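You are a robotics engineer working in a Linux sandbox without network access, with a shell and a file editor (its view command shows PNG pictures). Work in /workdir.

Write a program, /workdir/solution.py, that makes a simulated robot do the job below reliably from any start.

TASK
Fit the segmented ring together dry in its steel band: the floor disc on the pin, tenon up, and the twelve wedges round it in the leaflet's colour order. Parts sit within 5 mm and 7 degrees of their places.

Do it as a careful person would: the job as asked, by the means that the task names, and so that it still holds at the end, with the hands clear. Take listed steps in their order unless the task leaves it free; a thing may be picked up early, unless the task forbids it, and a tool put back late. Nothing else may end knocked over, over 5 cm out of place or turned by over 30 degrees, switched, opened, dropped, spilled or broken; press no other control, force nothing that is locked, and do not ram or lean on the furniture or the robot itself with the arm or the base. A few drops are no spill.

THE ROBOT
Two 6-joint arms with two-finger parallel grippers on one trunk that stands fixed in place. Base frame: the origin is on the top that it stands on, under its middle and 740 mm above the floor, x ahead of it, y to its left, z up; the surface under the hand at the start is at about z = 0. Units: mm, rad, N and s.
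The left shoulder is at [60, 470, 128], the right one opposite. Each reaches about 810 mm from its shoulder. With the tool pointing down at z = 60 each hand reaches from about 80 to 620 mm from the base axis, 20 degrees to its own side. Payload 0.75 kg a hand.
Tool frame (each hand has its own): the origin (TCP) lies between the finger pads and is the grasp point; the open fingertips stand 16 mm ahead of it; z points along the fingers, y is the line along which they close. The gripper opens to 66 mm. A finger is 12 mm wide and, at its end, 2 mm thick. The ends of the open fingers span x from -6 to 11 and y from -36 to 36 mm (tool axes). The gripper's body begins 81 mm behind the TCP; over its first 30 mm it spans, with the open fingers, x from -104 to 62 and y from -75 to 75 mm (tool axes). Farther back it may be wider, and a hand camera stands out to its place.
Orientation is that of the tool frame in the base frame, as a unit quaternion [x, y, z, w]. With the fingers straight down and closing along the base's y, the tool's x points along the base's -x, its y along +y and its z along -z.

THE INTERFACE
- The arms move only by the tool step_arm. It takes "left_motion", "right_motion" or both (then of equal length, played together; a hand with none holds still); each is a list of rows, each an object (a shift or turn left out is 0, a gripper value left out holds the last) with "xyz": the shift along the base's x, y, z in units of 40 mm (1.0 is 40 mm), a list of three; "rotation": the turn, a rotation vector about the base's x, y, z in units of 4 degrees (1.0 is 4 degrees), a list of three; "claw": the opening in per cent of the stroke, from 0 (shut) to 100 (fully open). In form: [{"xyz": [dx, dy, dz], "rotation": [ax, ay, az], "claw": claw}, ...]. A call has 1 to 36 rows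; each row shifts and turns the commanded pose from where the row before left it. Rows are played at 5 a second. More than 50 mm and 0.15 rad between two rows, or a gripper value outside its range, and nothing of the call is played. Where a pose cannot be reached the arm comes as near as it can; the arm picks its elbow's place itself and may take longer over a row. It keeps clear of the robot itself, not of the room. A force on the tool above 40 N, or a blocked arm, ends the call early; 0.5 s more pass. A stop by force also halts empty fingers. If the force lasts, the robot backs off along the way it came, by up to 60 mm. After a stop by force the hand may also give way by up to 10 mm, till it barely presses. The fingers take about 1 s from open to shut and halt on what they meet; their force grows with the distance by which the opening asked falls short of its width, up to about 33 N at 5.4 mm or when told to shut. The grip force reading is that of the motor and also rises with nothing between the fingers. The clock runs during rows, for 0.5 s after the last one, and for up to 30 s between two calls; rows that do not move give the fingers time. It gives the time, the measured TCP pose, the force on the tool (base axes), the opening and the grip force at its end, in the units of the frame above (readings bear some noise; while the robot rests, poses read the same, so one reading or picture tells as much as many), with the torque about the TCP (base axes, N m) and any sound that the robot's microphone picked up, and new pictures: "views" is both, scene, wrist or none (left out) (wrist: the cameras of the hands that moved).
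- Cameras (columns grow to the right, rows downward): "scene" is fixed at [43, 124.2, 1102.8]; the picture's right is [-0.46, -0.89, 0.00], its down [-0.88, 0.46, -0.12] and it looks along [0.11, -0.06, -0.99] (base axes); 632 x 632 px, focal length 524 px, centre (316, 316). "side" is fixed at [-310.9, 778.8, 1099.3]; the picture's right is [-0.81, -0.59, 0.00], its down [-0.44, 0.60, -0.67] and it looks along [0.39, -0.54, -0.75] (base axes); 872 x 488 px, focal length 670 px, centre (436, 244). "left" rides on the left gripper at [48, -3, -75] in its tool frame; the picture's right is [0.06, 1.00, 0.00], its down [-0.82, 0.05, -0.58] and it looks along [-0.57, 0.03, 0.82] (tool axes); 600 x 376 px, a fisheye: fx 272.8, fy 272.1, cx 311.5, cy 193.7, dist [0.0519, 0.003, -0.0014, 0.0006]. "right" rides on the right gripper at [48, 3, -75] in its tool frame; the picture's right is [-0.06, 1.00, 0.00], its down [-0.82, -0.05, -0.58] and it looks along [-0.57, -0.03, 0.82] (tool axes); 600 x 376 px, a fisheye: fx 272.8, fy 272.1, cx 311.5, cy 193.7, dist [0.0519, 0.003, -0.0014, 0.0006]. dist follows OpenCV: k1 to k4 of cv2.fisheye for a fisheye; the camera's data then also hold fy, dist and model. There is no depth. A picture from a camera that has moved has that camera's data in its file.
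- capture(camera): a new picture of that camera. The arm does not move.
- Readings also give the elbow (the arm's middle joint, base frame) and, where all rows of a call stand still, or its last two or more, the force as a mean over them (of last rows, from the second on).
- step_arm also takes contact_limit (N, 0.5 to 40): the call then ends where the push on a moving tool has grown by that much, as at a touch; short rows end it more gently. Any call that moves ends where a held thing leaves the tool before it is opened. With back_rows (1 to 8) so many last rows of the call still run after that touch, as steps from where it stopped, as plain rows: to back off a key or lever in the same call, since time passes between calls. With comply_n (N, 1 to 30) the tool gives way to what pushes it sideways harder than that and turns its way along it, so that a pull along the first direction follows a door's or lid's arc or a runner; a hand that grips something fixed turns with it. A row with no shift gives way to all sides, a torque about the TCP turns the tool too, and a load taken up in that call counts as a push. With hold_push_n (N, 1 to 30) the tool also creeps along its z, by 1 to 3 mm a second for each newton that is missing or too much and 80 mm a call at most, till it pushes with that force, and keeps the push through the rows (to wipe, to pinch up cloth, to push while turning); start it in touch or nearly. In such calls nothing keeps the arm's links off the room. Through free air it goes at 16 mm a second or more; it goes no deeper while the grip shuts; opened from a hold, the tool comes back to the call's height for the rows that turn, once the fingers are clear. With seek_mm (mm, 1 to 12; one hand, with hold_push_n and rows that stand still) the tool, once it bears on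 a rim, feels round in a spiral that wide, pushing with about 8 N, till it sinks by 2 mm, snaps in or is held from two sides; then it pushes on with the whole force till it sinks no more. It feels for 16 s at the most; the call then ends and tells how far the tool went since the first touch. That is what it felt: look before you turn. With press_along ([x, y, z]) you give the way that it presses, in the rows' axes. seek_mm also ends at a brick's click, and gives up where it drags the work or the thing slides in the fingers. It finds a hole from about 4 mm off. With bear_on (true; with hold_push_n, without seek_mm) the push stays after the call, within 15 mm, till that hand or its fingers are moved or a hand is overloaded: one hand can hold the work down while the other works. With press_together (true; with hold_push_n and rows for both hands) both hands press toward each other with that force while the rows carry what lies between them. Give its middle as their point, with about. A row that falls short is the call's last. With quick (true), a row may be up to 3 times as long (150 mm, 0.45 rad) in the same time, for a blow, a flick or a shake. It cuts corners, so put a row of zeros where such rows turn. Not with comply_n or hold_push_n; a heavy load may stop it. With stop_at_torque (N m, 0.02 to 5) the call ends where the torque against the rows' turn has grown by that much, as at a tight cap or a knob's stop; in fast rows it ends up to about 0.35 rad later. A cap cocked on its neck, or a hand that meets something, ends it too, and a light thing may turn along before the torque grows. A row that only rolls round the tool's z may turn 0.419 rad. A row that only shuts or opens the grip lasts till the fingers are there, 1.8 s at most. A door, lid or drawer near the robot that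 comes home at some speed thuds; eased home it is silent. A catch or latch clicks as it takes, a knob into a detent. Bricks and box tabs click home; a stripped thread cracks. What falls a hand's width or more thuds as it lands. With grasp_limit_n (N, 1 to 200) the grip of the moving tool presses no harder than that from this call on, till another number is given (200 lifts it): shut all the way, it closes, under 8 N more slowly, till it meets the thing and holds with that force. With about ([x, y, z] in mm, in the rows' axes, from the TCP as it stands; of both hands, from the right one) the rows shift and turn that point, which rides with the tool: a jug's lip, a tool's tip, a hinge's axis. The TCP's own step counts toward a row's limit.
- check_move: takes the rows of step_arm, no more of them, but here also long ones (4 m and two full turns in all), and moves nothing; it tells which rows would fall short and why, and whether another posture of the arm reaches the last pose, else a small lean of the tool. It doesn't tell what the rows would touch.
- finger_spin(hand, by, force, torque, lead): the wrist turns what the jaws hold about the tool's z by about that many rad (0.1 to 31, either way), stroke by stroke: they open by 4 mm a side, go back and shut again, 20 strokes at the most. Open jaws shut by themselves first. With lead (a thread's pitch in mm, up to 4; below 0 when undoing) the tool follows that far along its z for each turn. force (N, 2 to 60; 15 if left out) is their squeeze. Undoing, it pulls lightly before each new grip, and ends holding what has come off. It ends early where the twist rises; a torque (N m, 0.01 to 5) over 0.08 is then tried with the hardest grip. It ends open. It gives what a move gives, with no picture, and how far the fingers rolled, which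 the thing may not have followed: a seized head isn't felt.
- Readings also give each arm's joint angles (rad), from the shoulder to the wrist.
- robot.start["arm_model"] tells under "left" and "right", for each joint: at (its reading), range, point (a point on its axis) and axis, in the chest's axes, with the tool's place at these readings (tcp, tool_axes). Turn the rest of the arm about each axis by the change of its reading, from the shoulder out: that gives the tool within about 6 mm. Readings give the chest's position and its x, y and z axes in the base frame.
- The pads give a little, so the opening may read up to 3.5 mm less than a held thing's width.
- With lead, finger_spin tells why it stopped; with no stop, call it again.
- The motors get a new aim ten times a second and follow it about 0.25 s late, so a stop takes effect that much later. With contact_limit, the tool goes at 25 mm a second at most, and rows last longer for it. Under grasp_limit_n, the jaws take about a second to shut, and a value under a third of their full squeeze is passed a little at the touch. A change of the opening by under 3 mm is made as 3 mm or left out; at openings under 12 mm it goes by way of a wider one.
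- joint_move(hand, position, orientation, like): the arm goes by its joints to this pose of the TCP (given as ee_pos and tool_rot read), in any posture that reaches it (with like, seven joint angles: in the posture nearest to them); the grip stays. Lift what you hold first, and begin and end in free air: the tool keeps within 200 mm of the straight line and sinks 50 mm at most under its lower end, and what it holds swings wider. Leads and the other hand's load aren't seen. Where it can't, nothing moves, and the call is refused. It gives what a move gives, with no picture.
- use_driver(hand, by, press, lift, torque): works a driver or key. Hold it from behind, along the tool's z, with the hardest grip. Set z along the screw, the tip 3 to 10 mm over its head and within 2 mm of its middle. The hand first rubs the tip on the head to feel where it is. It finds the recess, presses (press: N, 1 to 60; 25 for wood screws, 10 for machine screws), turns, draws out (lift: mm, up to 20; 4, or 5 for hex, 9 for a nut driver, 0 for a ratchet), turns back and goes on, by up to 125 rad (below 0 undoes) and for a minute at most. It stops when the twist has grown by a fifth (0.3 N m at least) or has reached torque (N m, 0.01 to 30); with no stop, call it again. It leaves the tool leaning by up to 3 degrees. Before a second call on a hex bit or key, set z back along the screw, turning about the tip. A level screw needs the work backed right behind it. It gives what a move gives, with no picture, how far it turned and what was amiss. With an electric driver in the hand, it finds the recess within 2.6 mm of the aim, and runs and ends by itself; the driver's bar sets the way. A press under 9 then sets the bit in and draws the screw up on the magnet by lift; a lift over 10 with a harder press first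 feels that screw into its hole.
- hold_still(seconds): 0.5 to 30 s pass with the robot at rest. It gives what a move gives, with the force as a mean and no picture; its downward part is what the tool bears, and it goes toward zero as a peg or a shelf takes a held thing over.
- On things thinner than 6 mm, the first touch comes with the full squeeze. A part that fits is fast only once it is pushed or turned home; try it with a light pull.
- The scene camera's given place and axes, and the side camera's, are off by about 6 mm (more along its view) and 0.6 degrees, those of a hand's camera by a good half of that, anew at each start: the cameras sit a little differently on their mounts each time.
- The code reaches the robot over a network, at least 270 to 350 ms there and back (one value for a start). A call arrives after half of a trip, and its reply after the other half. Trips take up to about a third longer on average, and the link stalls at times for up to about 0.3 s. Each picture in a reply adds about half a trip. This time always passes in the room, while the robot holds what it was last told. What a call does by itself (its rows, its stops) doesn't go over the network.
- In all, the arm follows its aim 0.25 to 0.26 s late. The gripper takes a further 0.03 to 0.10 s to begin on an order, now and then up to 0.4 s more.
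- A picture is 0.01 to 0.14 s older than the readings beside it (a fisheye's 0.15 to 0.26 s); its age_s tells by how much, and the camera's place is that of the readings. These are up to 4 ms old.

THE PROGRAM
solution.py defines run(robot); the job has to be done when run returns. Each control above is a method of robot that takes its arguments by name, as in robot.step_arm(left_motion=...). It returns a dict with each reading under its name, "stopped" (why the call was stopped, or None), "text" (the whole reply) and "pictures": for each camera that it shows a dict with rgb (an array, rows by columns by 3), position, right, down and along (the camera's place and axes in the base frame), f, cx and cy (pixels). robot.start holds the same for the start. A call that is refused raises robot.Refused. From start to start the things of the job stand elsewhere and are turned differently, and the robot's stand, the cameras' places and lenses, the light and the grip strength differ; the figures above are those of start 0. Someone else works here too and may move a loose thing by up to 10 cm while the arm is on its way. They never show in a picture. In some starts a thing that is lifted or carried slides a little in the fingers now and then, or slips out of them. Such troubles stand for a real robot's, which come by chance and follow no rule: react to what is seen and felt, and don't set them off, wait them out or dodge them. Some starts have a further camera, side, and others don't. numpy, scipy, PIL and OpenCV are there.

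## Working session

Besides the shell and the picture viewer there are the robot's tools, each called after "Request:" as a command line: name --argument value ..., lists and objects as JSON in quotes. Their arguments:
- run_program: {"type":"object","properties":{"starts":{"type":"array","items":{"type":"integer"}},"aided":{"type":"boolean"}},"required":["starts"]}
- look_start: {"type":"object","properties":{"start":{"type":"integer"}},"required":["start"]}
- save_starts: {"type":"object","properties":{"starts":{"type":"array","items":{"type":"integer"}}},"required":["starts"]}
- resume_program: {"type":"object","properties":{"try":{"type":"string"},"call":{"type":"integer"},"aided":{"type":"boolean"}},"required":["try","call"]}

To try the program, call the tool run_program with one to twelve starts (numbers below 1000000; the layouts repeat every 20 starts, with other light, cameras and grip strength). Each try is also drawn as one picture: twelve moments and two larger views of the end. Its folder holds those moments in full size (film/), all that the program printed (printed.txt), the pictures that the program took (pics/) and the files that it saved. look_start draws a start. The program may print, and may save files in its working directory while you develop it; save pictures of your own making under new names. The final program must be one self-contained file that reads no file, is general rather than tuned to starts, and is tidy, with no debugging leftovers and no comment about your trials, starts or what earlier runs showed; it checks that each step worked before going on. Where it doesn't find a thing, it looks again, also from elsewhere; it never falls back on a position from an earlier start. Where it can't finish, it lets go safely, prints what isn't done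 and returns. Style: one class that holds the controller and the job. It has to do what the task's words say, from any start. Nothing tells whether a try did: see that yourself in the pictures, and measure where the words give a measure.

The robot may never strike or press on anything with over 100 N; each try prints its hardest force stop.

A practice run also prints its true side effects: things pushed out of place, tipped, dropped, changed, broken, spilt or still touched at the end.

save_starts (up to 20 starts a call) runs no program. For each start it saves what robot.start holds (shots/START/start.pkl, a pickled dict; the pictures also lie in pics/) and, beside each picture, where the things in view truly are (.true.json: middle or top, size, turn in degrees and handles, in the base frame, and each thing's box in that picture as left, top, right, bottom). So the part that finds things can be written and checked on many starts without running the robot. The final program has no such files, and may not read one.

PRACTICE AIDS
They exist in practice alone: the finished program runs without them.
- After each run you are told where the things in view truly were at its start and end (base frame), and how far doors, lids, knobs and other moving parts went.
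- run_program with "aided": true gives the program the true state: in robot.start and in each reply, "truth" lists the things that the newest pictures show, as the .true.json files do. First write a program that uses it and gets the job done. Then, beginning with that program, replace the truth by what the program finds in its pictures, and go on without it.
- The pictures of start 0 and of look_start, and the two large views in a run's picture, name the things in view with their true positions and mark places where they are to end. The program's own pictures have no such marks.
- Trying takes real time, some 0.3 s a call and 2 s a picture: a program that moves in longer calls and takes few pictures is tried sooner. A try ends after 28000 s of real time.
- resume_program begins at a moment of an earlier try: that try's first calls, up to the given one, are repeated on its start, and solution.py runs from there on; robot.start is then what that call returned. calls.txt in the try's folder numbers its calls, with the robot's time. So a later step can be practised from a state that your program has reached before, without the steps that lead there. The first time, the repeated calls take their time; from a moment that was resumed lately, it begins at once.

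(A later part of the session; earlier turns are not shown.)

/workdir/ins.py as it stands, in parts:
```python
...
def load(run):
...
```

```bash
cd /workdir && sed -n 400,760p src/c_job.py; cat src/z_debug.py build.py ins.py
```

```text
        """Measure how the held part sits in the fingers; it may have slid."""
        kind, tool = arm.held.kind, self.tool(arm)
        if not -5 < self.opening(arm) - grip_width(kind) < 2:
            raise RuntimeError(f"the {kind} part is not in the fingers")
        for scale, reaches in ((1, (6, 3, 2)), (4, (30, 18, 10, 5, 2.5))):
            slide = spread(2 * scale, 0.5, 2 * scale, 0.7, 2 * scale, 0.7)
            doubt = carried(slide, pose(axes=arm.grip[:3, :3].T))
            fit = self.refine(arm, kind, tool @ arm.grip, doubt, reaches)
            self.debug(" held", fit.count, round(fit.share, 2), fit.change * [1, 1, 1, 57, 57, 57])  #D
            if fit.count > 20 and fit.share > 0.65:
                arm.grip = inv(tool) @ fit.pose
                return
        raise RuntimeError(f"cannot make out the {kind} part in the fingers")

    # ------------------------------------------------------------ calibrating

    def calibrate(self, arm):
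        """Learn an arm's errors from pictures of its fingers and of the jig."""
        self.call_on(arm)
        for opening, reaches in ((FULL_OPENING, (30, 20, 12, 8, 5, 3)), (25, (12, 6, 3))):
            self.play(arm, [], opening=opening, look=True)
            fit = self.fit_known(arm, np.eye(4), lambda eye: finger_edges(self.opening(arm)), reaches,
                                 lambda errors: arm.mount @ twist(errors[12:]),
                                 spread(0.2, 0.2, 0.2, 0.05, 0.05, 0.05))
            self.debug("fingers", fit.count, round(fit.share, 2), arm.errors[12:15])  #D
        toward = arm.chain.points[1, :2] - self.jig[:2, 3]
        known = 0
        for yaw, tilt, height in ((0, 0, 150), (1.2, 10, 100), (2.4, -10, 120), (0.6, -20, 90),
                                  (-1.2, 15, 110), (-2.4, 0, 90), (-0.5, 0, 100)):
            for distance in range(0, 200, 20):
                place = self.jig[:2, 3] + distance * unit(toward)
                goal = (level_pose(*place, height, np.arctan2(*-toward[::-1]) + yaw) @ DOWN
                        @ pose(axes=turn(Y * tilt * DEG)) @ pose(-25 * X))
                if self.strain(arm, goal) < 0.4:
                    self.travel(arm, goal, opening=FULL_OPENING, look=True)
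                    known += self.learn_from_jig(arm, first=not known)
                    break
        self.debug("errors", arm.errors[:3], arm.errors[3:12] / DEG, arm.errors[12:15])  #D
        if known < 3:
            raise RuntimeError(f"the {arm.hand} hand cannot make out the jig")

    def learn_from_jig(self, arm, first):
        middle = find_plate(arm.view) if first else None
        if middle is not None:
            arm.errors[:2] += self.jig[:2, 3] - middle
        try:
            self.sight_jig(arm, learn=True, reaches=(40, 25, 12, 6, 3, 2.5))
        except RuntimeError:
            return False
        return True

    # ------------------------------------------------------------ choosing a grasp

    def obstacles(self, part):
        """The solids on the table other than this part."""
        return [*solids("jig", self.jig), *self.placed_solids(),
                *(piece for other in self.loose if other is not part
                  for piece in solids(other.kind, other.pose))]

    def opening_for(self, part, tool):
        """The widest useful opening with which the fingers clear everything else, or None."""
        pieces = self.obstacles(part)
        for spare in (16, 11, 7):
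            opening = grip_width(part.kind) + spare
            if clearance(apply(tool, finger_points(opening)), pieces).min() > spare / 5:
                return opening
        return None

    @staticmethod
    def hover_over(tool):
        """The pose, back along the fingers, from which the camera sees what lies at `tool`."""
        return tool @ pose(-Z * (TRAVEL_HEIGHT + 16 + 4 - tool[2, 3]) / -tool[2, 2])

    def grasp_strain(self, arm, tool, picking, limit):
        """The worst strain at a grasp and above it; infinite if that passes the limit."""
        poses = [raised(tool, TRAVEL_HEIGHT + 26 - tool[2, 3]), tool]
        worst = 0
        for each in poses + [self.hover_over(tool)] * picking:
            worst = max(worst, self.strain(arm, each))
            if worst > limit:
                return np.inf
        return worst

    def grasp_cost(self, arm, kind, placed, grasp, picking, limit=0.85):
        """The cost of holding a part at `placed` with this grasp, and the tool's pose for it."""
        best = np.inf, None
        for freedom, extra in freedoms(kind, picking):
            if extra < best[0]:
                tool = placed @ freedom @ grasp
                cost = extra + self.grasp_strain(arm, tool, picking, limit)
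                if cost < best[0]:
                    best = cost, tool
        return best

    def options(self, kind, placed, name, picking):
        """For each (arm, flip, tilt) that can hold a part there: the cost and the tool's pose."""
        result = {}
        for index, flip, tilt in product(range(2), (1,) if kind == "disc" else (1, -1), TILTS):
            cost, tool = self.grasp_cost(self.arms[index], kind, placed, grasp_pose(flip, tilt),
                                         picking)
            if tool is not None:
                key = index, flip, tilt
                result[key] = cost + abs(tilt) + self.setbacks[name, key], tool
        return result

    def pick_options(self, part):
        if lean_of(part.pose) > 35 * DEG:
            return {}
        return {key: option for key, option in self.options(part.kind, part.pose, id(part), True).items()
                if not part.seen or self.opening_for(part, option[1])}

    def choose(self, slot):
        """The plan for the next slot: which part, by which arm and grasp, to which pose."""
        kind = kind_for(slot)
        parts = sorted((part for part in self.loose if part.kind == kind),
                       key=lambda part: -part.score)
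        slots = [each for each in SLOTS if each not in self.ring and kind_for(each) == kind]
        picks = [self.pick_options(part) for part in parts]
        places = [self.options(kind, self.jig @ slot_pose(each), each, False) for each in slots]
        usable = [index for index in range(len(parts)) if picks[index]][:len(slots)]
        if not usable:
            return None

        def direct(pick, place):
            return min(((pick[key][0] + place[key][0], key) for key in pick if key in place),
                       default=(8.0, None))

        costs = np.array([[direct(picks[index], place)[0] for index in usable] for place in places])
        costs[0] -= 100
        index = usable[linear_sum_assignment(costs)[1][0]]
        part, key = parts[index], direct(picks[index], places[0])[1]
        if key is None:
            return self.plan_relay(part, picks[index], places[0])
        return Record(part=part, key=key, arm=self.arms[key[0]], grasp=grasp_pose(*key[1:]),
                      pick=picks[index][key][1], place=places[0][key][1], slot=slot)

    def free_spots(self, part):
        """Bare places on the table for a part, those that both arms reach best first."""
        need = 14 + (DISC_RADIUS if part.kind == "disc" else LENGTH * 0.6)
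        points = np.array([[x, y, 5.0] for x, y in product(range(60, 480, 20), range(-300, 301, 20))])
        gaps = np.minimum(clearance(points, self.obstacles(part)),
                          norm(points[:, :2], axis=1) - POLE[0, 0] - 30)
        front = np.interp(points[:, 1], self.backdrop.across, self.backdrop.front)
        gaps = np.minimum(gaps, front - 30 - points[:, 0])
        stretch = np.max([norm(points[:, :2] - arm.chain.points[1, :2], axis=1)
                          for arm in self.arms], 0)
        order = np.argsort(np.maximum(stretch, 540) - np.minimum(gaps, need + 25))
        return points[order][gaps[order] > need]

    def plan_relay(self, part, picks, places):
        """A plan to set a part down where a grasp that suits its slot can take it up."""
        firsts, seconds = (sorted(options, key=lambda key: options[key][0])[:6]
                           for options in (picks, places))
        yaws = [0] if part.kind == "disc" else np.arange(12) * PITCH
        plans = []
        for spot in self.free_spots(part)[:90:3]:
            for yaw in yaws:
                placed = level_pose(spot[0], spot[1], HEIGHT / 2, yaw)
                onward = min((places[key][0] + self.grasp_cost(
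                    self.arms[key[0]], part.kind, placed, grasp_pose(*key[1:]), True, 0.6)[0]
                    for key in seconds), default=np.inf)
                for key in firsts if onward < np.inf else ():
                    arm, grasp = self.arms[key[0]], grasp_pose(*key[1:])
                    cost, tool = self.grasp_cost(arm, part.kind, placed, grasp, False)
                    if tool is not None:
                        plans.append(Record(part=part, key=key, arm=arm, grasp=grasp, slot=None,
                                            pick=picks[key][1], place=tool,
                                            cost=cost + picks[key][0] + onward))
            if len(plans) > 20:
                break
        return min(plans, key=lambda plan: plan.cost, default=None)

    # ------------------------------------------------------------ picking and placing

    def pick(self, plan):
        """Grasp and lift the part. False if it lies otherwise than planned for."""
        arm, part = plan.arm, plan.part
        self.call_on(arm)
        relative = inv(part.pose) @ plan.pick
        self.travel(arm, self.hover_over(plan.pick), opening=grip_width(part.kind) + 18, look=True)
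        if not self.look_for(arm, part):
            self.loose = [other for other in self.loose if other is not part]
            return False
        tool = part.pose @ relative
        distance, angle = gap_between(tool, plan.pick)
        opening = self.opening_for(part, tool)
        cost = self.grasp_strain(arm, tool, True, 1)
        self.debug("seen", part.kind, part.pose[:3, 3], round(distance, 1), round(angle / DEG), opening, cost)  #D
        if distance > 30 or angle > 30 * DEG or opening is None or cost > 1:
            return False
        for back, tolerance in ((24, 2.0), (0, 3.0)):
            for _ in range(3):
                self.glide(arm, tool @ pose(-Z * back), opening=opening, look=True,
                           touching=not back)
                doubt = level_spread(part.pose, 2, 2, 0.7, 0.01 if part.kind == "disc" else 2)
                fit = self.refine(arm, part.kind, part.pose, doubt, (10, 5, 2.5),
                                  self.placed_solids())
                if fit.count < 20 or fit.share < 0.55:
                    self.debug(" gone", fit.count, fit.share)  #D
                    self.glide(arm, self.hover_over(tool))
                    return False
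                part.pose = fit.pose
                tool = part.pose @ relative
                distance, angle = gap_between(self.tool(arm), tool @ pose(-Z * back))
                self.debug(" near", back, fit.count, round(fit.share, 2), round(distance, 1), round(angle / DEG, 1), untwist(inv(tool @ pose(-Z * back)) @ self.tool(arm))[:3])  #D
                if distance + 20 * angle < tolerance:
                    break
        if distance > 5:
            raise RuntimeError(f"the fingers do not get round the {part.kind} part")
        arm.grip = inv(self.tool(arm)) @ tool @ inv(plan.grasp)
        arm.grip[1, 3] = 0
        self.play(arm, [], opening=0)
        arm.held = part
        self.glide(arm, self.lifted(arm, self.tool(arm)), look=True)
        self.debug("gripped", self.opening(arm))  #D
        self.sight_held(arm)
        return True

    def let_go(self, arm):
        """Open the fingers, draw them up and look at the part that they leave."""
        part, tool = arm.held, self.tool(arm)
        part.pose = tool @ arm.grip
        self.play(arm, [], opening=grip_width(part.kind) + 13)
        arm.held = None
        self.glide(arm, raised(tool, 20))
        self.glide(arm, self.lifted(arm, self.tool(arm)), look=True)
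        return part

    def set_down(self, arm, tool):
        """Put the held part on the table, where the tool's pose says."""
        self.travel(arm, self.lifted(arm, tool), look=True)
        self.sight_held(arm)
        placed = tool @ arm.grip
        placed = level_pose(*placed[:2, 3], HEIGHT / 2, yaw_of(placed))
        tool = placed @ inv(arm.grip)
        self.glide(arm, raised(tool, 12))
        self.settle(arm, raised(tool, 12), 2)
        self.glide(arm, raised(tool, -3), stride=5, touching=True)
        part = self.let_go(arm)
        self.look_for(arm, part)

    def target_for(self, slot):
        """A wedge's angle in the ring, and how far beside that it comes down (both rad).

        The wedges are set a little closer than their pitch, which leaves room for the last.
        """
        before, after = (self.ring.get(each % len(ORDER)) for each in (slot - 1, slot + 1))
        nominal = slot * PITCH

        def offset(part, pitches):
            return wrap(np.arctan2(*part.pose[1::-1, 3]) + pitches * PITCH - nominal)

        if before and after:
            return nominal + (offset(before, 1) + offset(after, -1)) / 2, 0
        shift = (1.5 - 0.3 * slot) / RING_RADIUS
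        if before:
            shift = max(shift, offset(before, 1) - 0.6 / RING_RADIUS)
        return nominal + shift, 1 / RING_RADIUS

    def steer(self, arm, jig, goal, tolerance):
        """Bring the held part to a pose in the jig's frame, by sight. Gives the jig as seen."""
        for _ in range(5):
            self.glide(arm, jig @ goal @ inv(arm.grip), look=True)
            self.sight_held(arm)
            held = self.tool(arm) @ arm.grip
            jig = self.sight_jig(arm, solids(arm.held.kind, held))
            miss = untwist(inv(jig @ goal) @ held)
            self.debug("steer", goal[2, 3].round(), miss * [1, 1, 1, 57, 57, 57])  #D
            if norm(miss * [1, 0.7, 0.3, 5, 5, 15]) < tolerance:
                break
        return jig

    def lower(self, arm, jig, goal):
        """Lower the held part to its seat. Gives how far above the seat it stays."""
        self.glide(arm, raised(jig @ goal @ inv(arm.grip), -2.5), stride=4, look=True, touching=True)
        self.sight_held(arm)
        miss = untwist(inv(jig @ goal) @ self.tool(arm) @ arm.grip)
        self.debug("lower", miss * [1, 1, 1, 57, 57, 57], self.reply[f"{arm.hand}_contact_force"])  #D
        return miss[2]

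    def insert(self, plan):
        """Carry the held part to its slot, seat it there and let go of it."""
        arm, slot = plan.arm, plan.slot
        seat = inv(self.jig) @ plan.place @ inv(plan.grasp)
        high = TRAVEL_HEIGHT - FLOOR
        self.travel(arm, raised(self.jig @ seat @ inv(arm.grip), high), look=True)
        self.sight_held(arm)
        jig = self.sight_jig(arm, solids(arm.held.kind, self.tool(arm) @ arm.grip), learn=True)
        if slot == "disc":
            stages = [(raised(seat, 26), 2.0), (raised(seat, 12), 0.5)]
            entry = home = seat
        else:
            angle, beside = self.target_for(slot)
            level = seat[2, 3]
            entry = round_jig(angle + beside, RING_RADIUS, level)
            home = round_jig(angle, RING_RADIUS + 1.5, level)
            stages = [(round_jig(angle + 2.5 * beside, RING_RADIUS + 3, level + HEIGHT + 5), 1.2),
                      (round_jig(angle + 1.5 * beside, RING_RADIUS + 1.5, level + 15), 1.5),
                      (raised(entry, 12), 0.5)]
        for goal, tolerance in stages:
            jig = self.steer(arm, jig, goal, tolerance)
        for out, along in ((0, 0), (-0.7, 0), (0.7, 0), (0, 0.8), (0, -0.8)):
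            shifted = entry @ pose((out, along, 0))
            if out or along:
                jig = self.steer(arm, jig, raised(shifted, 12), 0.4)
            if self.lower(arm, jig, shifted) < 2.5:
                break
        else:
            raise RuntimeError(f"the {arm.held.kind} part does not go home")
        if slot != "disc":
            self.glide(arm, raised(jig @ home @ inv(arm.grip), -1), stride=2, touching=True)
        self.check_seat(arm, self.let_go(arm), slot)

    def check_seat(self, arm, part, slot):
        """Measure a part that was just set in the ring, and count it as placed if it is."""
        jig = self.sight_jig(arm, solids(part.kind, part.pose))
        guess = jig @ slot_pose(slot)
        if slot != "disc":
            guess = jig @ round_jig(self.target_for(slot)[0], RING_RADIUS + 0.5, guess[2, 3] - jig[2, 3])
        doubt = level_spread(guess, 2, 0.3, 0.2, 0.01 if slot == "disc" else 2)
        fit = self.refine(arm, part.kind, guess, doubt, (8, 4, 2), self.placed_solids())
        distance, angle = gap_between(jig @ slot_pose(slot), fit.pose)
        self.debug("SEAT", slot, fit.count, round(fit.share, 2), untwist(inv(jig @ slot_pose(slot)) @ fit.pose) * [1, 1, 1, 57, 57, 57])  #D
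        part.pose = fit.pose
        if fit.count < 20 or fit.share < 0.5 or distance > 4 or angle > 5 * DEG:
            raise RuntimeError(f"the {part.kind} part does not sit in its place")
        part.pose = inv(jig) @ fit.pose
        self.ring[slot] = part
        self.loose = [other for other in self.loose if other is not part]

    # ------------------------------------------------------------ the whole job

    def fill(self, slot):
        """One move toward filling a slot: a part goes there, or to where it can be regrasped."""
        plan = self.choose(slot)
        if plan is None:
            self.survey(kind_for(slot))
            plan = self.choose(slot)
        if plan is None:
            raise RuntimeError(f"no {kind_for(slot)} part can be taken up")
        self.debug("PLAN", slot, plan.slot, plan.arm.hand, plan.key[1], round(plan.key[2] / DEG), plan.pick[:3, 3], plan.place[:3, 3])  #D
        if self.pick(plan):
            if plan.slot is None:
                self.set_down(plan.arm, plan.place)
            else:
                self.insert(plan)

    def run(self):
        self.find_jig()
        for arm in self.arms[::-1]:
            self.calibrate(arm)
        self.survey("disc")
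        for _ in range(40):
            empty = [slot for slot in SLOTS if slot not in self.ring]
            if not empty:
                break
            self.fill(empty[0])
        for arm in self.arms:
            self.park(arm)


class Logged:
    def __init__(self, robot):
        self.robot, self.start, self.Refused, self.log, self.n = robot, robot.start, robot.Refused, [], 0
    def __getattr__(self, name):
        def call(**kw):
            r = getattr(self.robot, name)(**kw)
            self.n += 1
            self.log.append((name, kw, {k: ({c: {a: b for a, b in p.items() if a != 'rgb'} for c, p in v.items()} if k == 'pictures' else v) for k, v in r.items()}))
            return r
        return call


def run(robot):
    import pickle, traceback, time
    np.set_printoptions(precision=1, suppress=True, linewidth=200, legacy='1.25')
    logged = Logged(robot)
    lines = []
    def debug(self, *a):
        lines.append(' '.join(map(str, (logged.n, *a))))
    RingFitter.debug = debug
    job = RingFitter(logged)
    try:
        job.run()
    except Exception:
        lines.append(traceback.format_exc()); print(traceback.format_exc()[-600:])
    print('placed', len(job.ring), 'calls', logged.n, 'clock', job.reply['clock'])
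    open('debug.txt', 'w').write('\n'.join(lines) + '\n')
    pickle.dump(({k: v for k, v in robot.start.items()}, logged.log), open('log.pkl', 'wb'))
import sys
text=''.join(open(f'src/{n}.py').read() for n in ('a_geo','b_vis','c_job'))
if 'final' in sys.argv:
    text=''.join(l for l in text.splitlines(True) if not l.rstrip().endswith('#D'))+'\n\ndef run(robot):\n    RingFitter(robot).run()\n'
else:
    text+=open('src/z_debug.py').read()
open('solution.py','w').write(text); compile(text,'solution.py','exec'); print(len(text.splitlines()),'lines')
import pickle,glob,os,sys,cv2,numpy as np
def load(run):
    run=glob.glob(f'runs/{run}*')[0] if not os.path.isdir(run) else run
    st,log=pickle.load(open(f'{run}/log.pkl','rb'))[:2]
    files={}
    for f in sorted(glob.glob(f'{run}/pics/*.png'),key=lambda f:int(os.path.basename(f).split('_')[0])):
        n,c=os.path.basename(f)[:-4].split('_')
        if int(n): files.setdefault(c,[]).append(f)
    for name,kw,r in log:
        for c,p in r.get('pictures',{}).items(): p['file']=files[c].pop(0)
    return st,log
def pic(log,n):
    while not log[n-1][2].get('pictures'): n-=1
    p=dict(list(log[n-1][2]['pictures'].values())[0]); p['rgb']=cv2.imread(p['file'])[:,:,::-1]; return p
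def sheet(ims,cols=3,name='tmp/a.png'):
    h=max(i.shape[0] for i in ims); w=max(i.shape[1] for i in ims)
    ims=[cv2.copyMakeBorder(i,0,h-i.shape[0],0,w-i.shape[1],cv2.BORDER_CONSTANT) for i in ims]
    while len(ims)%cols: ims.append(ims[0]*0)
    cv2.imwrite(name,np.vstack([np.hstack(ims[i:i+cols]) for i in range(0,len(ims),cols)]))
if __name__=='__main__':
    st,log=load(sys.argv[1]); ims=[]
    for n in sys.argv[2:]:
        im=pic(log,int(n))['rgb'][:,:,::-1].copy(); cv2.putText(im,n,(5,20),0,.6,(0,255,255),2); ims.append(im)
    sheet(ims,min(3,len(ims)))
```

```bash
cd /workdir && cat runs/008_start10/debug.txt | cut -c1-200; ls runs; ls runs/008_start10 runs/008_start10/film
```

```text
6 fingers 71 0.99 [-0.2  5.   4.8]
7 fingers 70 0.97 [-0.2  5.   4.8]
9  jig 247 0.93 [-2.1 -5.1  0.1  0.5 -0.3 -0.2]
11  jig 238 1.0 [-0.4 -0.3 -0.1  0.2 -0.1  0. ]
12  jig 244 0.98 [-0.1  0.9  0.5  0.6 -0.1  0.1]
14  jig 237 0.91 [ 0.2 -0.5  0.1 -0.1 -0.1 -0.1]
15  jig 227 0.94 [-0.2  0.1  0.2  0.   0.  -0. ]
16  jig 223 0.91 [-0.4 -0.3  0.   0.   0.1  0.1]
17  jig 226 0.91 [ 0.1 -0.1 -0.  -0.1  0.1 -0. ]
17 errors [15.6 24.1 -0.3] [ 0.   0.   0.2  0.5  0.2 -0.3 -0.2  1.1  0.6] [-0.4  4.7  4.7]
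20 fingers 67 0.93 [-1.8  0.4 -4.7]
21 fingers 58 0.81 [-1.6  0.3 -4.8]
23  jig 308 0.92 [ 2.   1.9 -0.3 -0.4  3.3 -1.5]
25  jig 238 0.92 [ 0.1  0.3  1.2 -0.1  0.2  0.1]
27  jig 251 0.93 [-0.9  0.4 -0.1  0.1  0.2  0. ]
29  jig 247 0.9 [ 0.1  0.   0.6 -0.1 -0.   0.2]
31  jig 284 0.93 [ 0.3 -0.2 -0.2 -0.1 -0.3 -0.1]
32  jig 255 0.97 [-0.7 -0.   0.  -0.   0.1  0. ]
33  jig 250 0.9 [ 0.5 -0.1  0.3  0.  -0.1  0.1]
33 errors [ 3.3 20.5 -1.3] [-0.1  0.   0.1  0.7 -0.  -0.5 -3.3 -0.4  1.6] [-1.4  0.2 -4.8]
36 survey [('d', 501.0, 287.0, 0.91), ('p', 431.0, 140.0, 0.8), ('p', 155.0, 44.0, 0.79), ('w', 417.0, -189.0, 0.79), ('w', 121.0, 225.0, 0.78), ('w', 226.0, -207.0, 0.78), ('m', 444.0, -391.0, 0.72),
36 PLAN disc disc left 1 0 [501.3 289.7  29. ] [317.7  -1.   46.6]
38  locate disc 0 0.0 0.72 114 0.86 [549.9 333.5  11.6]
38 seen disc [549.9 333.5  11.6] 67.2 0 60.0 0.09940293718122248
38 PLAN disc disc left 1 0 [548.6 335.7  28.5] [317.7  -1.   46.6]
40  locate disc 0 0.0 0.79 100 0.98 [550.1 332.7  12.5]
40 seen disc [550.1 332.7  12.5] 1.3 0 60.0 0.09878874630566331
41  near 24 93 0.96 3.4 0.3 [ 1.6 -1.5 -2.6]
42  near 24 92 0.97 1.3 0.3 [ 0.7 -0.4  1. ]
43  near 0 84 0.98 2.0 0.1 [-1.3  1.2  0.9]
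46 gripped 42.6
46  held 76 0.94 [-0.  -0.3  1.  -0.  -0.  -0. ]
48  held 80 0.99 [-0. -0. -0.  0. -0. -0.]
48  jig 139 0.88 [-0.2  0.7  0.1  0.1  0.1 -0. ]
49  held 78 0.97 [ 0.  -0.   0.1  0.   0.1 -0. ]
49  jig 221 0.93 [-0.   0.3  0.2 -0.   0.  -0. ]
49 steer 56.0 [ 1.9 -0.7  2.1 -0.1 -0.1  0.1]
50  held 79 0.98 [ 0. -0. -0.  0.  0. -0.]
50  jig 220 0.92 [-0.   0.3  0.3 -0.   0.  -0. ]
50 steer 56.0 [ 1.1 -1.   1.8 -0.2  0.2  0.1]
51  held 80 0.99 [-0.  -0.  -0.  -0.1 -0.  -0. ]
51  jig 205 0.9 [ 0.2  0.2  0.3  0.   0.  -0. ]
51 steer 42.0 [ 0.2  0.4 -2.2 -0.   0.1  0.1]
52  held 80 0.99 [-0. -0.  0.  0. -0. -0.]
52  jig 204 0.89 [ 0.   0.4  0.3 -0.1  0.  -0.1]
52 steer 42.0 [-0.5  1.5 -2.9  0.4  0.2  0. ]
53  held 80 0.99 [-0.  0. -0. -0.  0. -0.]
53  jig 217 0.93 [ 0.2 -0.3  0.6 -0.1  0.  -0. ]
53 steer 42.0 [-0.4 -3.   4.8 -0.2 -0.4  0.1]
54  held 80 0.99 [ 0.  -0.   0.   0.1  0.1 -0. ]
54  jig 199 0.88 [ 0.2  0.3  0.3 -0.   0.   0. ]
54 steer 42.0 [-0.4  2.5 -5.9  0.3  0.3 -0. ]
55  held 81 0.99 [-0.  0. -0. -0. -0. -0.]
55  jig 204 0.89 [ 0.3 -0.1  0.5 -0.1 -0.  -0. ]
55 steer 42.0 [-0.4  2.1 -2.1  0.4  0.1 -0. ]
56  held 81 1.0 [-0.   0.   0.   0.  -0.1 -0. ]
56 lower [ 0.7 -0.4  4.4 -0.2 -0.2  0. ] [-2.1, 6.7, 7.8]
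57  held 79 0.99 [ 0.  -0.  -0.   0.1  0.  -0. ]
57  jig 206 0.9 [ 0.2 -0.2  0.5 -0.1  0.   0. ]
57 steer 42.0 [ 0.4  0.1 -3.5  0.   0.   0.1]
58  held 80 0.99 [-0.  0. -0. -0. -0. -0.]
58  jig 211 0.91 [-0.1  0.3  0.4 -0.   0.  -0.1]
58 steer 42.0 [ 0.1 -0.8  2.9 -0.   0.1 -0.1]
59  held 80 0.99 [ 0. -0.  0.  0.  0. -0.]
59  jig 209 0.91 [ 0.   0.1  0.3 -0.1  0.1 -0. ]
59 steer 42.0 [-0.4  0.3 -0.9  0.1  0.2 -0.1]
60  held 80 0.99 [-0.  0. -0. -0. -0. -0.]
60  jig 212 0.92 [ 0.1  0.3  0.5 -0.   0.  -0. ]
60 steer 42.0 [ 1.  -1.2  2.4 -0.3 -0.3 -0.2]
61  held 80 1.0 [-0. -0.  0.  0. -0. -0.]
61  jig 201 0.89 [ 0.   0.2  0.  -0.   0.1 -0. ]
61 steer 42.0 [-1.3  1.6 -3.9  0.4  0.2  0.3]
62  held 80 0.99 [-0.  -0.   0.   0.2 -0.  -0. ]
62 lower [ 0.9 -0.3  0.4  0.2  0.1 -0.2] [1.4, -3.7, 9.7]
66  jig 234 0.9 [-0.1  0.   0.3 -0.1 -0.  -0. ]
66 SEAT disc 92 1.0 [-0.1 -0.2  0.   0.1  0.  -0. ]
66 PLAN 0 0 right -1 0 [ 284.5 -402.6   29. ] [399.8  -5.3  46.6]
70  locate maple 0 0.0 0.86 46 1.0 [ 284.2 -405.8   11.9]
70 seen maple [ 284.2 -405.8   11.9] 1.8 4 45.8 0.1402164779300797
71  near 24 46 1.0 2.6 0.3 [-1.3  1.9 -1.2]
72  near 24 86 0.98 2.3 0.2 [-1.1  1.4  1.4]
73  near 24 88 1.0 0.2 0.3 [0.1 0.1 0.1]
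74  near 0 88 1.0 5.8 0.6 [ 1.3 -3.4 -4.6]
75  near 0 88 1.0 4.2 0.5 [ 1.4 -2.5 -3. ]
76  near 0 88 1.0 2.3 0.4 [ 0.5 -1.7 -1.4]
79 gripped 28.8
79  held 73 0.83 [-0.   0.4  0.3 -0.  -0.1 -0.4]
81  held 74 0.84 [-0.1  0.1 -2.7  0.6  0.3  0.1]
81  jig 228 0.86 [ 0.1  0.  -0.3 -0.1 -0.  -0.1]
82  held 73 0.84 [-0.  -0.  -0.   0.   0.2 -0.1]
82  jig 197 0.78 [-0.1  0.2 -0.  -0.   0.1 -0.1]
82 steer 59.0 [ 1.  -0.3  1.2 -0.  -0.1 -0.1]
83  held 69 0.83 [-0.  -0.   0.  -0.1  0.1  0.1]
83  jig 205 0.82 [-0.2  0.  -0.  -0.   0.1 -0. ]
83 steer 45.0 [1.7 1.5 1.5 0.3 0.1 0.2]
84  held 74 0.84 [-0.   0.   0.  -0.   0.1 -0. ]
84  jig 202 0.79 [-0.2 -0.1 -0.  -0.1  0.  -0.1]
84 steer 45.0 [ 0.7 -0.8  2.   0.2 -0.1 -0.3]
85  held 69 0.78 [-0.  -0.  -0.1  0.  -0.   0.1]
85  jig 209 0.82 [ 0.1 -0.   0.1 -0.1  0.  -0. ]
85 steer 42.0 [-1.3  1.1  1.3  0.2 -0.1  0.1]
86  held 67 0.79 [ 0.   0.   0.   0.   0.1 -0.1]
86  jig 196 0.81 [-0.2  0.2  0.2 -0.1  0.1 -0.1]
86 steer 42.0 [-0.5 -0.8 -0.1 -0.3  0.2  0.1]
87  held 69 0.81 [ 0.   0.   0.  -0.1  0.  -0. ]
87  jig 204 0.8 [-0.2  0.2 -0.4 -0.   0.  -0.1]
87 steer 42.0 [ 1.9  2.1  2.8  0.4 -0.3 -0.4]
88  held 70 0.81 [ 0.   0.   0.1  0.1 -0.1 -0. ]
88  jig 190 0.77 [-0.2  0.2 -0.1 -0.1  0.1 -0.1]
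88 steer 42.0 [ 0.3 -0.2  1.6  0.3 -0.3  0.1]
89  held 69 0.82 [-0.  -0.  -0.1 -0.   0.1  0. ]
89  jig 195 0.81 [-0.3  0.   0.1 -0.1  0.1 -0.1]
89 steer 42.0 [-0.3 -0.2 -0.  -0.2  0.3  0.3]
90  held 62 0.77 [ 0.  -0.  -0.  -0.2 -0.1 -0. ]
90 lower [ 0.6  0.6  0.1  0.2 -0.3 -0.1] [0.2, 0.7, 4.5]
94  jig 291 0.89 [-0.1 -0.2  0.2 -0.2  0.  -0.1]
94 SEAT 0 84 0.95 [-0.2  2.6  0.  -0.   0.   1.4]
94 PLAN 1 1 right -1 8 [ 415.8 -184.9   28.5] [390.4  34.7  46.1]
96  locate walnut 0 0.0 0.88 58 1.0 [ 416.1 -189.1   12.8]
96 seen walnut [ 416.1 -189.1   12.8] 1.3 0 45.8 0.1205112688257869
97  near 24 46 1.0 2.6 0.5 [ 0.4  0.7 -2.4]
98  near 24 46 1.0 0.4 0.4 [-0.3 -0.2  0.3]
99  near 0 42 0.91 1.9 0.3 [-0.6  0.2 -1.8]
102 gripped 28.8
102  held 28 0.97 [ 0.  -1.   0.4 -0.3 -0.   0. ]
104  held 26 0.87 [ 0.   0.   0.1 -0.2 -0.1 -0. ]
104  jig 269 0.95 [ 0.  -0.  -0.1 -0.1 -0.  -0.1]
105  held 23 0.88 [ 0.   0.   0.1 -0.2 -0.  -0. ]
105  jig 271 0.94 [-0.  -0.1 -0.  -0.1  0.  -0. ]
105 steer 59.0 [-0.4 -0.   2.3  0.1 -0.4 -0.1]
106  held 16 0.84 [-0.   0.1  0.2 -0.  -0.  -0.1]
106  held 17 0.74 [-0.1 -2.  -3.5 -0.7 -0.   0. ]
Traceback (most recent call last):
  File "solution.py", line 1421, in run
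    job.run()
    ~~~~~~~^^
  File "solution.py", line 1394, in run
    self.fill(empty[0])
    ~~~~~~~~~^^^^^^^^^^
  File "solution.py", line 1383, in fill
    self.insert(plan)
    ~~~~~~~~~~~^^^^^^
  File "solution.py", line 1338, in insert
    jig = self.steer(arm, jig, goal, tolerance)
  File "solution.py", line 1301, in steer
    self.sight_held(arm)
    ~~~~~~~~~~~~~~~^^^^^
  File "solution.py", line 1050, in sight_held
    raise RuntimeError(f"cannot make out the {kind} part in the fingers")
RuntimeError: cannot make out the walnut part in the fingers

002_start1
003_start0
004_start0
005_start0
005_start20
006_start12
006_start4
007_start12
007_start4
008_start10
009_start10
runs/008_start10:
calls.txt
debug.txt
film
film.png
log.pkl
pics
printed.txt
solution.py

runs/008_start10/film:
00_0s.png
01_12s.png
02_38s.png
03_50s.png
04_71s.png
05_90s.png
06_111s.png
07_132s.png
08_158s.png
09_177s.png
10_211s.png
11_245s.png
```

View /workdir/start0/pics/000_scene.png

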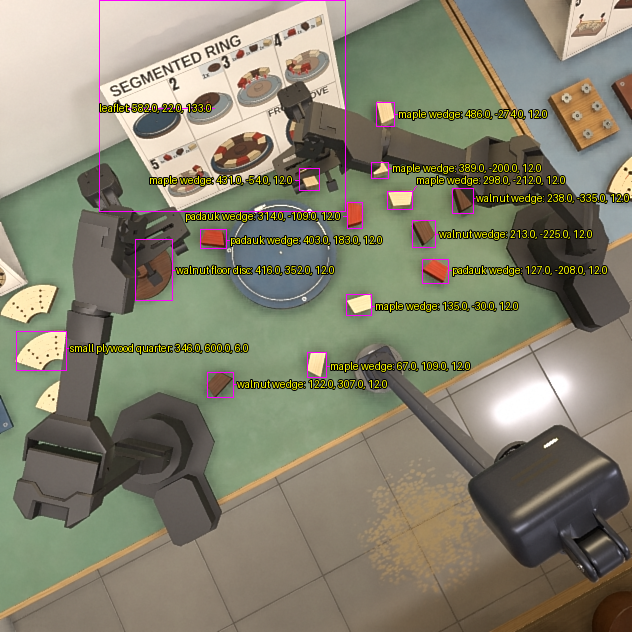

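```bash
cd /workdir && ls shots | tr '\n' ' '; ls shots/0 shots/0/pics; python3 - <<'E'
import json,glob,cv2,numpy as np,os
ims=[]
for s in sorted(map(int,os.listdir('shots')))[:20]:
    f=glob.glob(f'shots/{s}/pics/*scene.png')[0]
    t=json.load(open(f[:-4]+'.true.json'))
    if s==0: print(str(t)[:900])
E
```

```text
0 1 10 11 12 13 14 15 16 17 18 19 2 3 4 5 6 7 8 9 shots/0:
pics
start.pkl

shots/0/pics:
000_left.json
000_left.png
000_left.true.json
000_right.json
000_right.png
000_right.true.json
000_scene.json
000_scene.png
000_scene.true.json
000_side.json
000_side.png
000_side.true.json
{'time_s': 0.0, 'things': [{'name': 'walnut floor disc', 'centre': [416.0, 352.0, 12.0], 'size': [132.0, 132.0, 24.0], 'yaw': -89.0, 'tilt': 0, 'foot_top_z': [0.0, 24.0], 'box': [135, 239, 172, 300]}, {'name': 'maple wedge', 'centre': [389.0, -200.0, 12.0], 'size': [52.0, 30.0, 24.0], 'yaw': -177.0, 'tilt': 0, 'foot_top_z': [0.0, 24.0], 'box': [371, 162, 388, 178]}, {'name': 'padauk wedge', 'centre': [127.0, -208.0, 12.0], 'size': [52.0, 30.0, 24.0], 'yaw': 32.0, 'tilt': 0, 'foot_top_z': [0.0, 24.0], 'box': [422, 259, 448, 283]}, {'name': 'walnut wedge', 'centre': [213.0, -225.0, 12.0], 'size': [52.0, 30.0, 24.0], 'yaw': -1.0, 'tilt': 0, 'foot_top_z': [0.0, 24.0], 'box': [412, 220, 435, 247]}, {'name': 'maple wedge', 'centre': [486.0, -274.0, 12.0], 'size': [52.0, 30.0, 24.0], 'yaw': -16.0, 'tilt': 0, 'foot_top_z': [0.0, 24.0], 'box': [376, 102, 394, 126]}, {'name': 'padauk wedge', 'cent
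```

```bash
cd /workdir && python3 - <<'E'
import json,glob,cv2,numpy as np,os
ims=[]
for s in range(20):
    f=f'shots/{s}/pics/000_scene.png'
    t=json.load(open(f[:-4]+'.true.json'))
    b=[x for x in t['things'] if x['name']=='leaflet'][0]['box']
    im=cv2.imread(f)[max(0,b[1]):b[3],max(0,b[0]):b[2]]
    im=cv2.resize(im,(380,300),interpolation=cv2.INTER_CUBIC); cv2.putText(im,str(s),(5,20),0,.7,(0,0,255),2); ims.append(im)
cv2.imwrite('tmp/a.png',np.vstack([np.hstack(ims[i:i+5]) for i in range(0,20,5)]))
E
```

```text
Traceback (most recent call last):
  File "<stdin>", line 6, in <module>
IndexError: list index out of range
```

View /workdir/tmp/a.png

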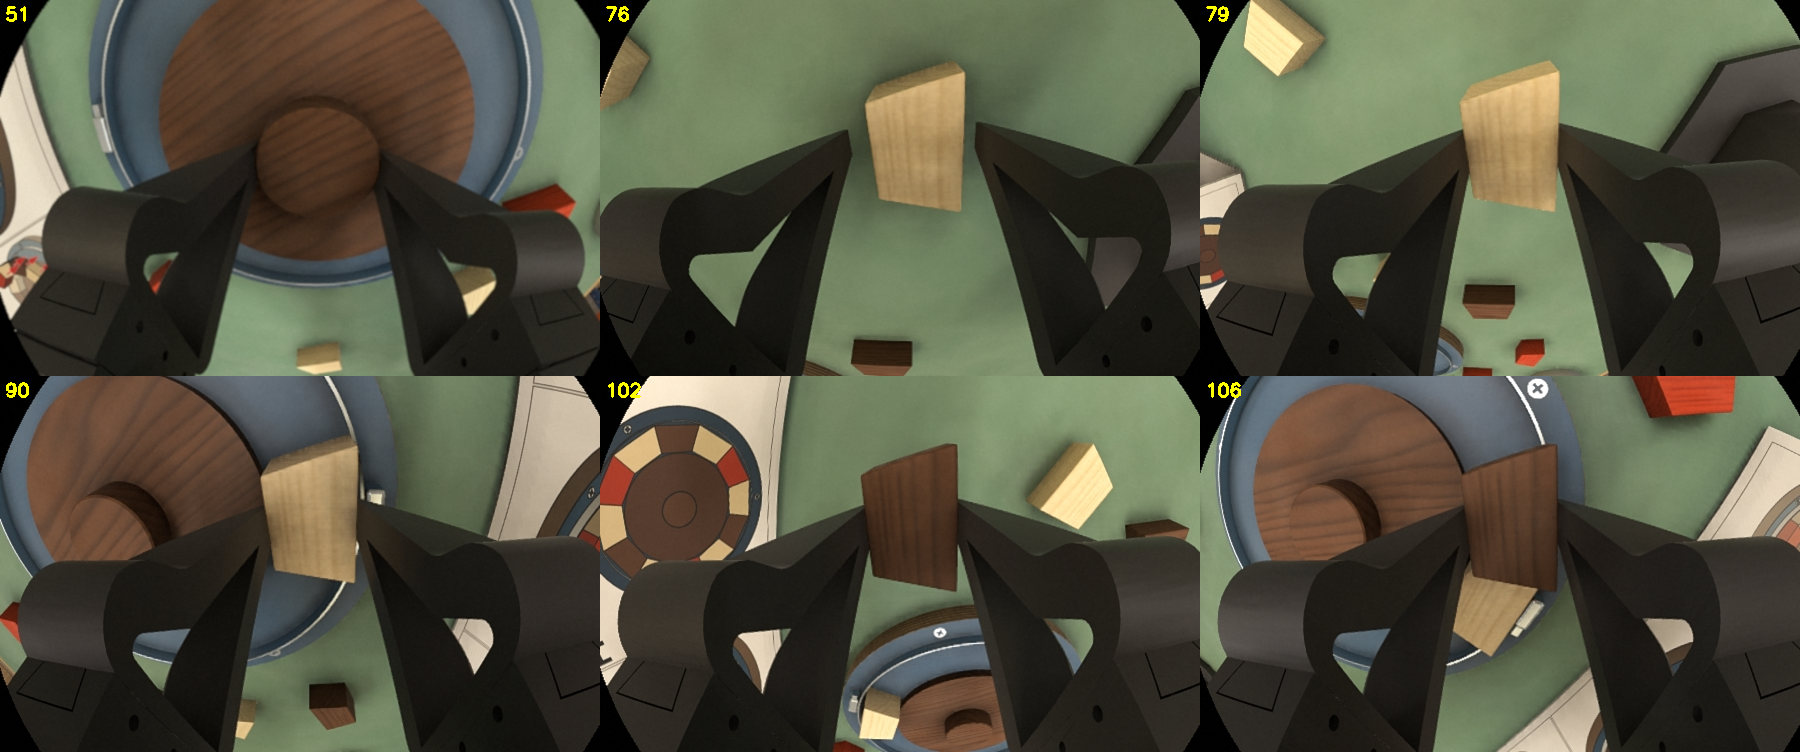

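```bash
cd /workdir && python3 - <<'E'
import json,glob,cv2,numpy as np,os
ims=[]
for s in range(20):
    f=f'shots/{s}/pics/000_scene.png'
    t=json.load(open(f[:-4]+'.true.json'))
    b=[x for x in t['things'] if x['name']=='leaflet']
    im=cv2.imread(f)
    if b: b=b[0]['box']; im=im[max(0,b[1]):b[3],max(0,b[0]):b[2]]
    im=cv2.resize(im,(380,300),interpolation=cv2.INTER_CUBIC); cv2.putText(im,str(s),(5,20),0,.7,(0,0,255),2); ims.append(im)
cv2.imwrite('tmp/a.png',np.vstack([np.hstack(ims[i:i+5]) for i in range(0,20,5)]))
E
```

```text
(no output)
```

View /workdir/tmp/a.png

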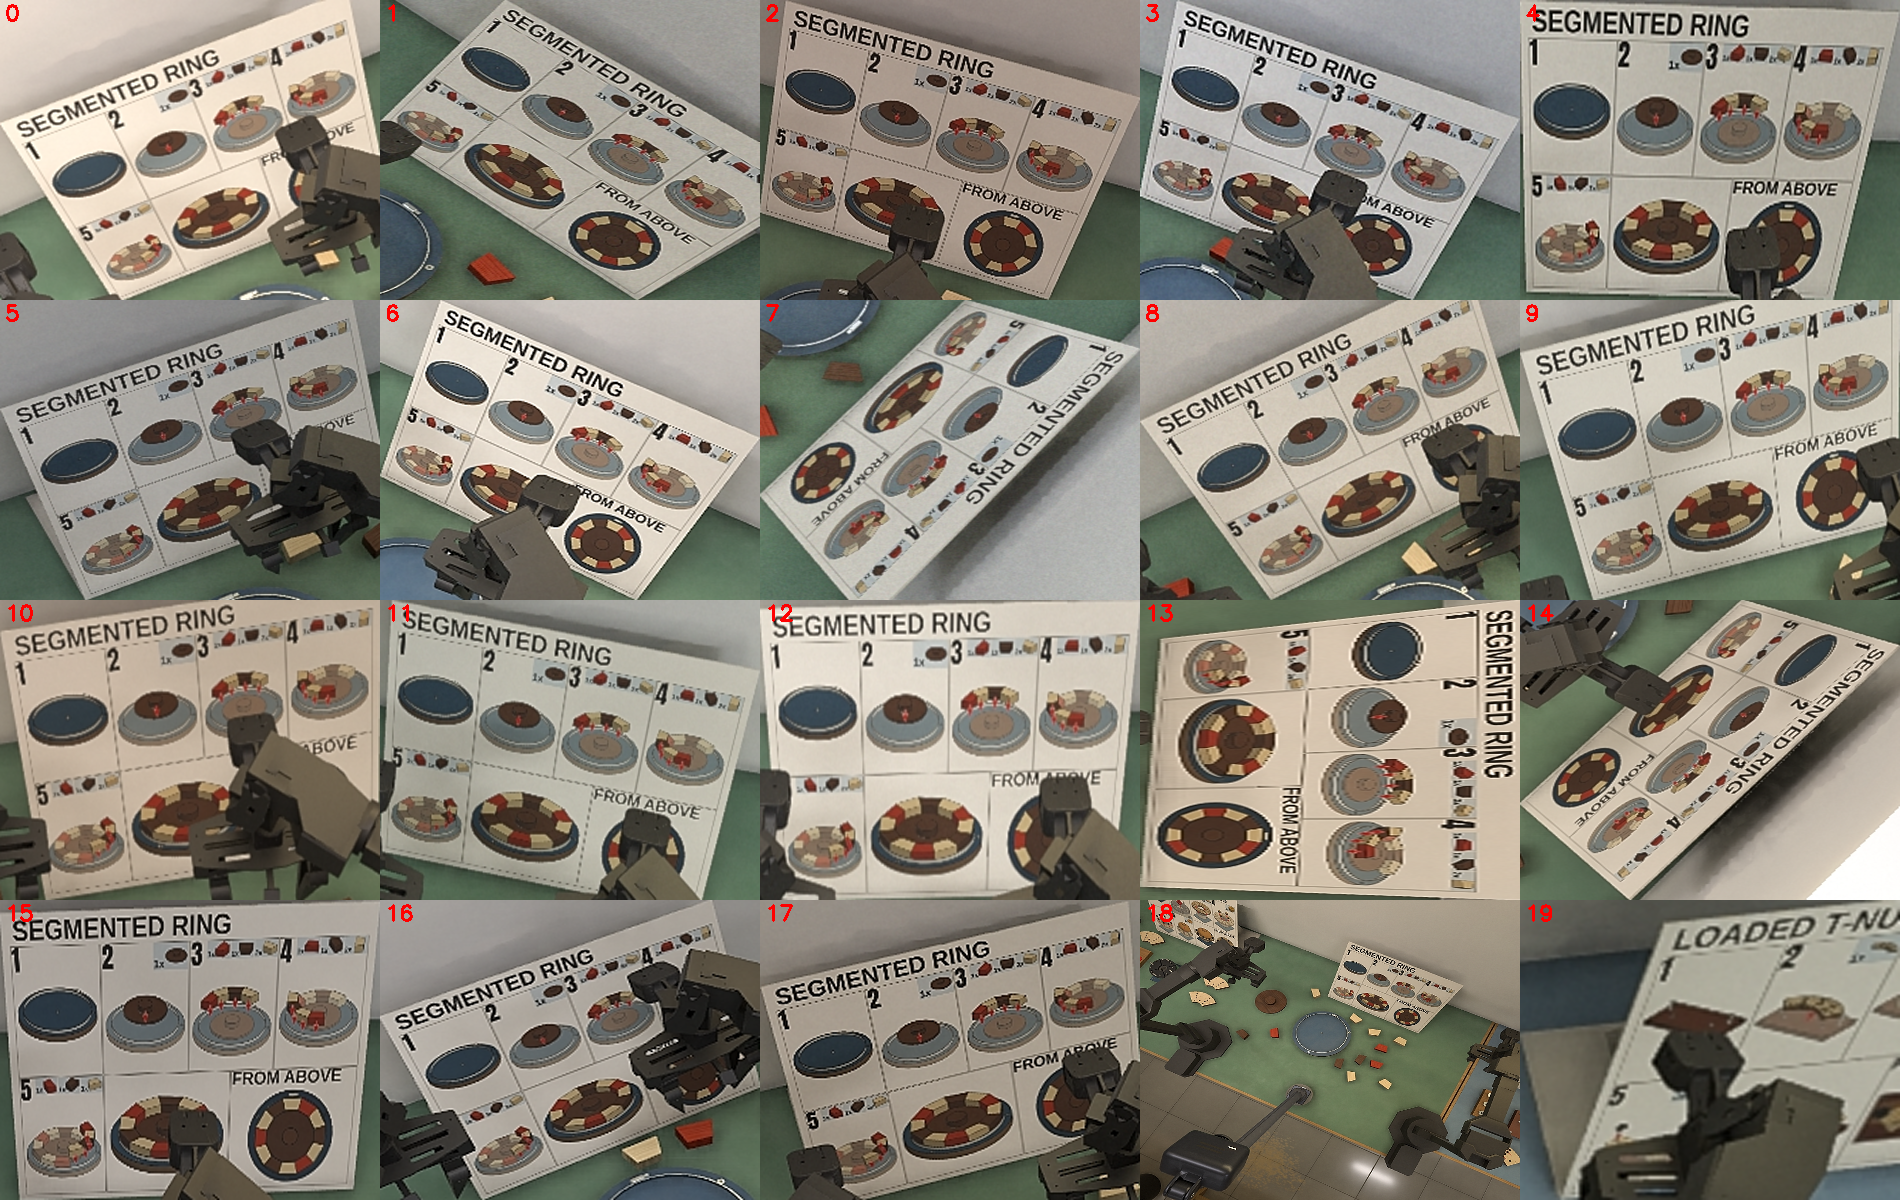

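```bash
cd /workdir && cat exp_steps.py; cat t_exp.py; cat t_lag.py; python3 t_exp.py | head -80
```

```text
import pickle,time
def run(robot):
    st=robot.start; log=[]
    robot.step_arm(right_motion=[{'xyz':[0,-0.8,0]}]*8)
    h='left'; k=Kin(st,h)
    cp=np.array(st[h+'_ee_pos']); cR=R.from_quat(st[h+'_tool_rot']).as_matrix()
    qc=k.ik(cp,cR,np.array(st[h+'_joint angles'])[J])
    def goq(q,tag,n=1,still=0,**kw):
        nonlocal qc,cp,cR
        rows=[]; n=max(n,int(np.ceil(np.linalg.norm(k.fk(q)[0]-cp)/40)),int(np.ceil(R.from_matrix(k.fk(q)[1]@cR.T).magnitude()/0.12)))
        for i in range(n):
            p,M=k.fk(qc+(q-qc)*(i+1)/n)
            rows.append({'xyz':list((p-cp)/40),'rotation':list(R.from_matrix(M@cR.T).as_rotvec(degrees=True)/4)}); cp,cR=p,M
        r=robot.step_arm(**{h+'_motion':rows+[{}]*still},**kw); qc=q.copy()
        log.append((tag,qc.copy(),n,still,r)); return r
    D=R.from_quat([0,1,0,0]).as_matrix()
    rng=np.random.default_rng(1)
    for P,pics in (([340,110,75],True),([380,20,75],False),([250,230,75],False)):
        q0=k.ik(np.array(P,float),D,qc)
        goq(q0,'big',20,2,views='wrist')
        amp=np.array([10,22,22,14,14,14])*1e-3
        for s,n in ((1.5,1),(-1.5,1),(1.5,1),(-1.5,3),(1.5,3),(-1.5,1)):
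            goq(q0+s*amp,'sq',n,0); goq(qc,'rest')
        for a in list(np.arange(-1.35,1.5,0.15))+list(np.arange(1.35,-1.0,-0.15)): goq(q0+a*amp,'ramp')
        for i in range(14): goq(q0+rng.uniform(-1.5,1.5,6)*amp,'rnd',1,2,**({'views':'wrist'} if pics else {}))
    pickle.dump((st,log),open('log.pkl','wb'))
    print('.'*1500)
import pickle,sys,glob
exec(open('src/a_geo.py').read())
np.set_printoptions(precision=1,suppress=True,linewidth=220,legacy='1.25')
st,log=pickle.load(open(glob.glob(f'runs/{sys.argv[1]}*')[0]+'/log.pkl','rb')); ch=read_chain(st,'left')
tags=list(dict.fromkeys(l[0] for l in log))
for t in tags:
    L=np.array([(q-np.array(r['left_joint angles'])[JOINTS])*1e3 for tag,q,r in log if tag==t]); P=np.array([np.array(r['left_ee_pos'])-forward(ch,q)[:3,3] for tag,q,r in log if tag==t])
    print(t,'lag',L.mean(0).round(),'sd',L.std(0),'pos sd',P.std(0),'j1',L[:,0].round().astype(int),'j3',L[:,2].round().astype(int))
import sys
from ins import *
from solution import *
np.set_printoptions(precision=1,suppress=True,linewidth=220,legacy='1.25')
st,log=load(sys.argv[1]); a,b=int(sys.argv[2]),int(sys.argv[3])
rp=lambda r,h:pose(r[h+'_ee_pos'],Rotation.from_quat(r[h+'_tool_rot']).as_matrix())
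aim={h:rp(st,h) for h in ('left','right')}; ch={h:read_chain(st,h) for h in aim}; last={}
I=lambda x:np.round(x*1e3).astype(int)
for n,(name,kw,r) in enumerate(log,1):
    if name!='step_arm': continue
    h='left' if 'left_motion' in kw else 'right'
    for row in kw[h+'_motion']:
        aim[h]=pose(aim[h][:3,3]+40*np.array(row.get('xyz',[0,0,0])),turn(4*DEG*np.array(row.get('rotation',[0,0,0])))@aim[h][:3,:3])
    qa=inverse(ch[h],aim[h])[0]; q,sp=inverse(ch[h],rp(r,h)); qr=np.array(r[h+'_joint angles'])[JOINTS]
    T=forward(ch[h],q)
    Jm=jacobian(lambda x:np.r_[forward(ch[h],x)[:3,3]/1000,turn_vector(forward(ch[h],x)[:3,:3]@T[:3,:3].T)],q,np.full(6,1e-5))
    tau=-Jm.T@np.r_[r[h+'_contact_force'],r[h+'_ft_torque']]
    if h in last and a<=n<=b: print(n,h[0],round(sp),'daim',I(qa-last[h][0]),'dq',I(qr-last[h][1]),'lag',I(qa-qr),'q-qr',I(q-qr),'tau',tau)
    last[h]=qa,qrTraceback (most recent call last):
  File "/workdir/t_exp.py", line 4, in <module>
    st,log=pickle.load(open(glob.glob(f'runs/{sys.argv[1]}*')[0]+'/log.pkl','rb')); ch=read_chain(st,'left')
                                              ~~~~~~~~^^^
IndexError: list index out of range
```

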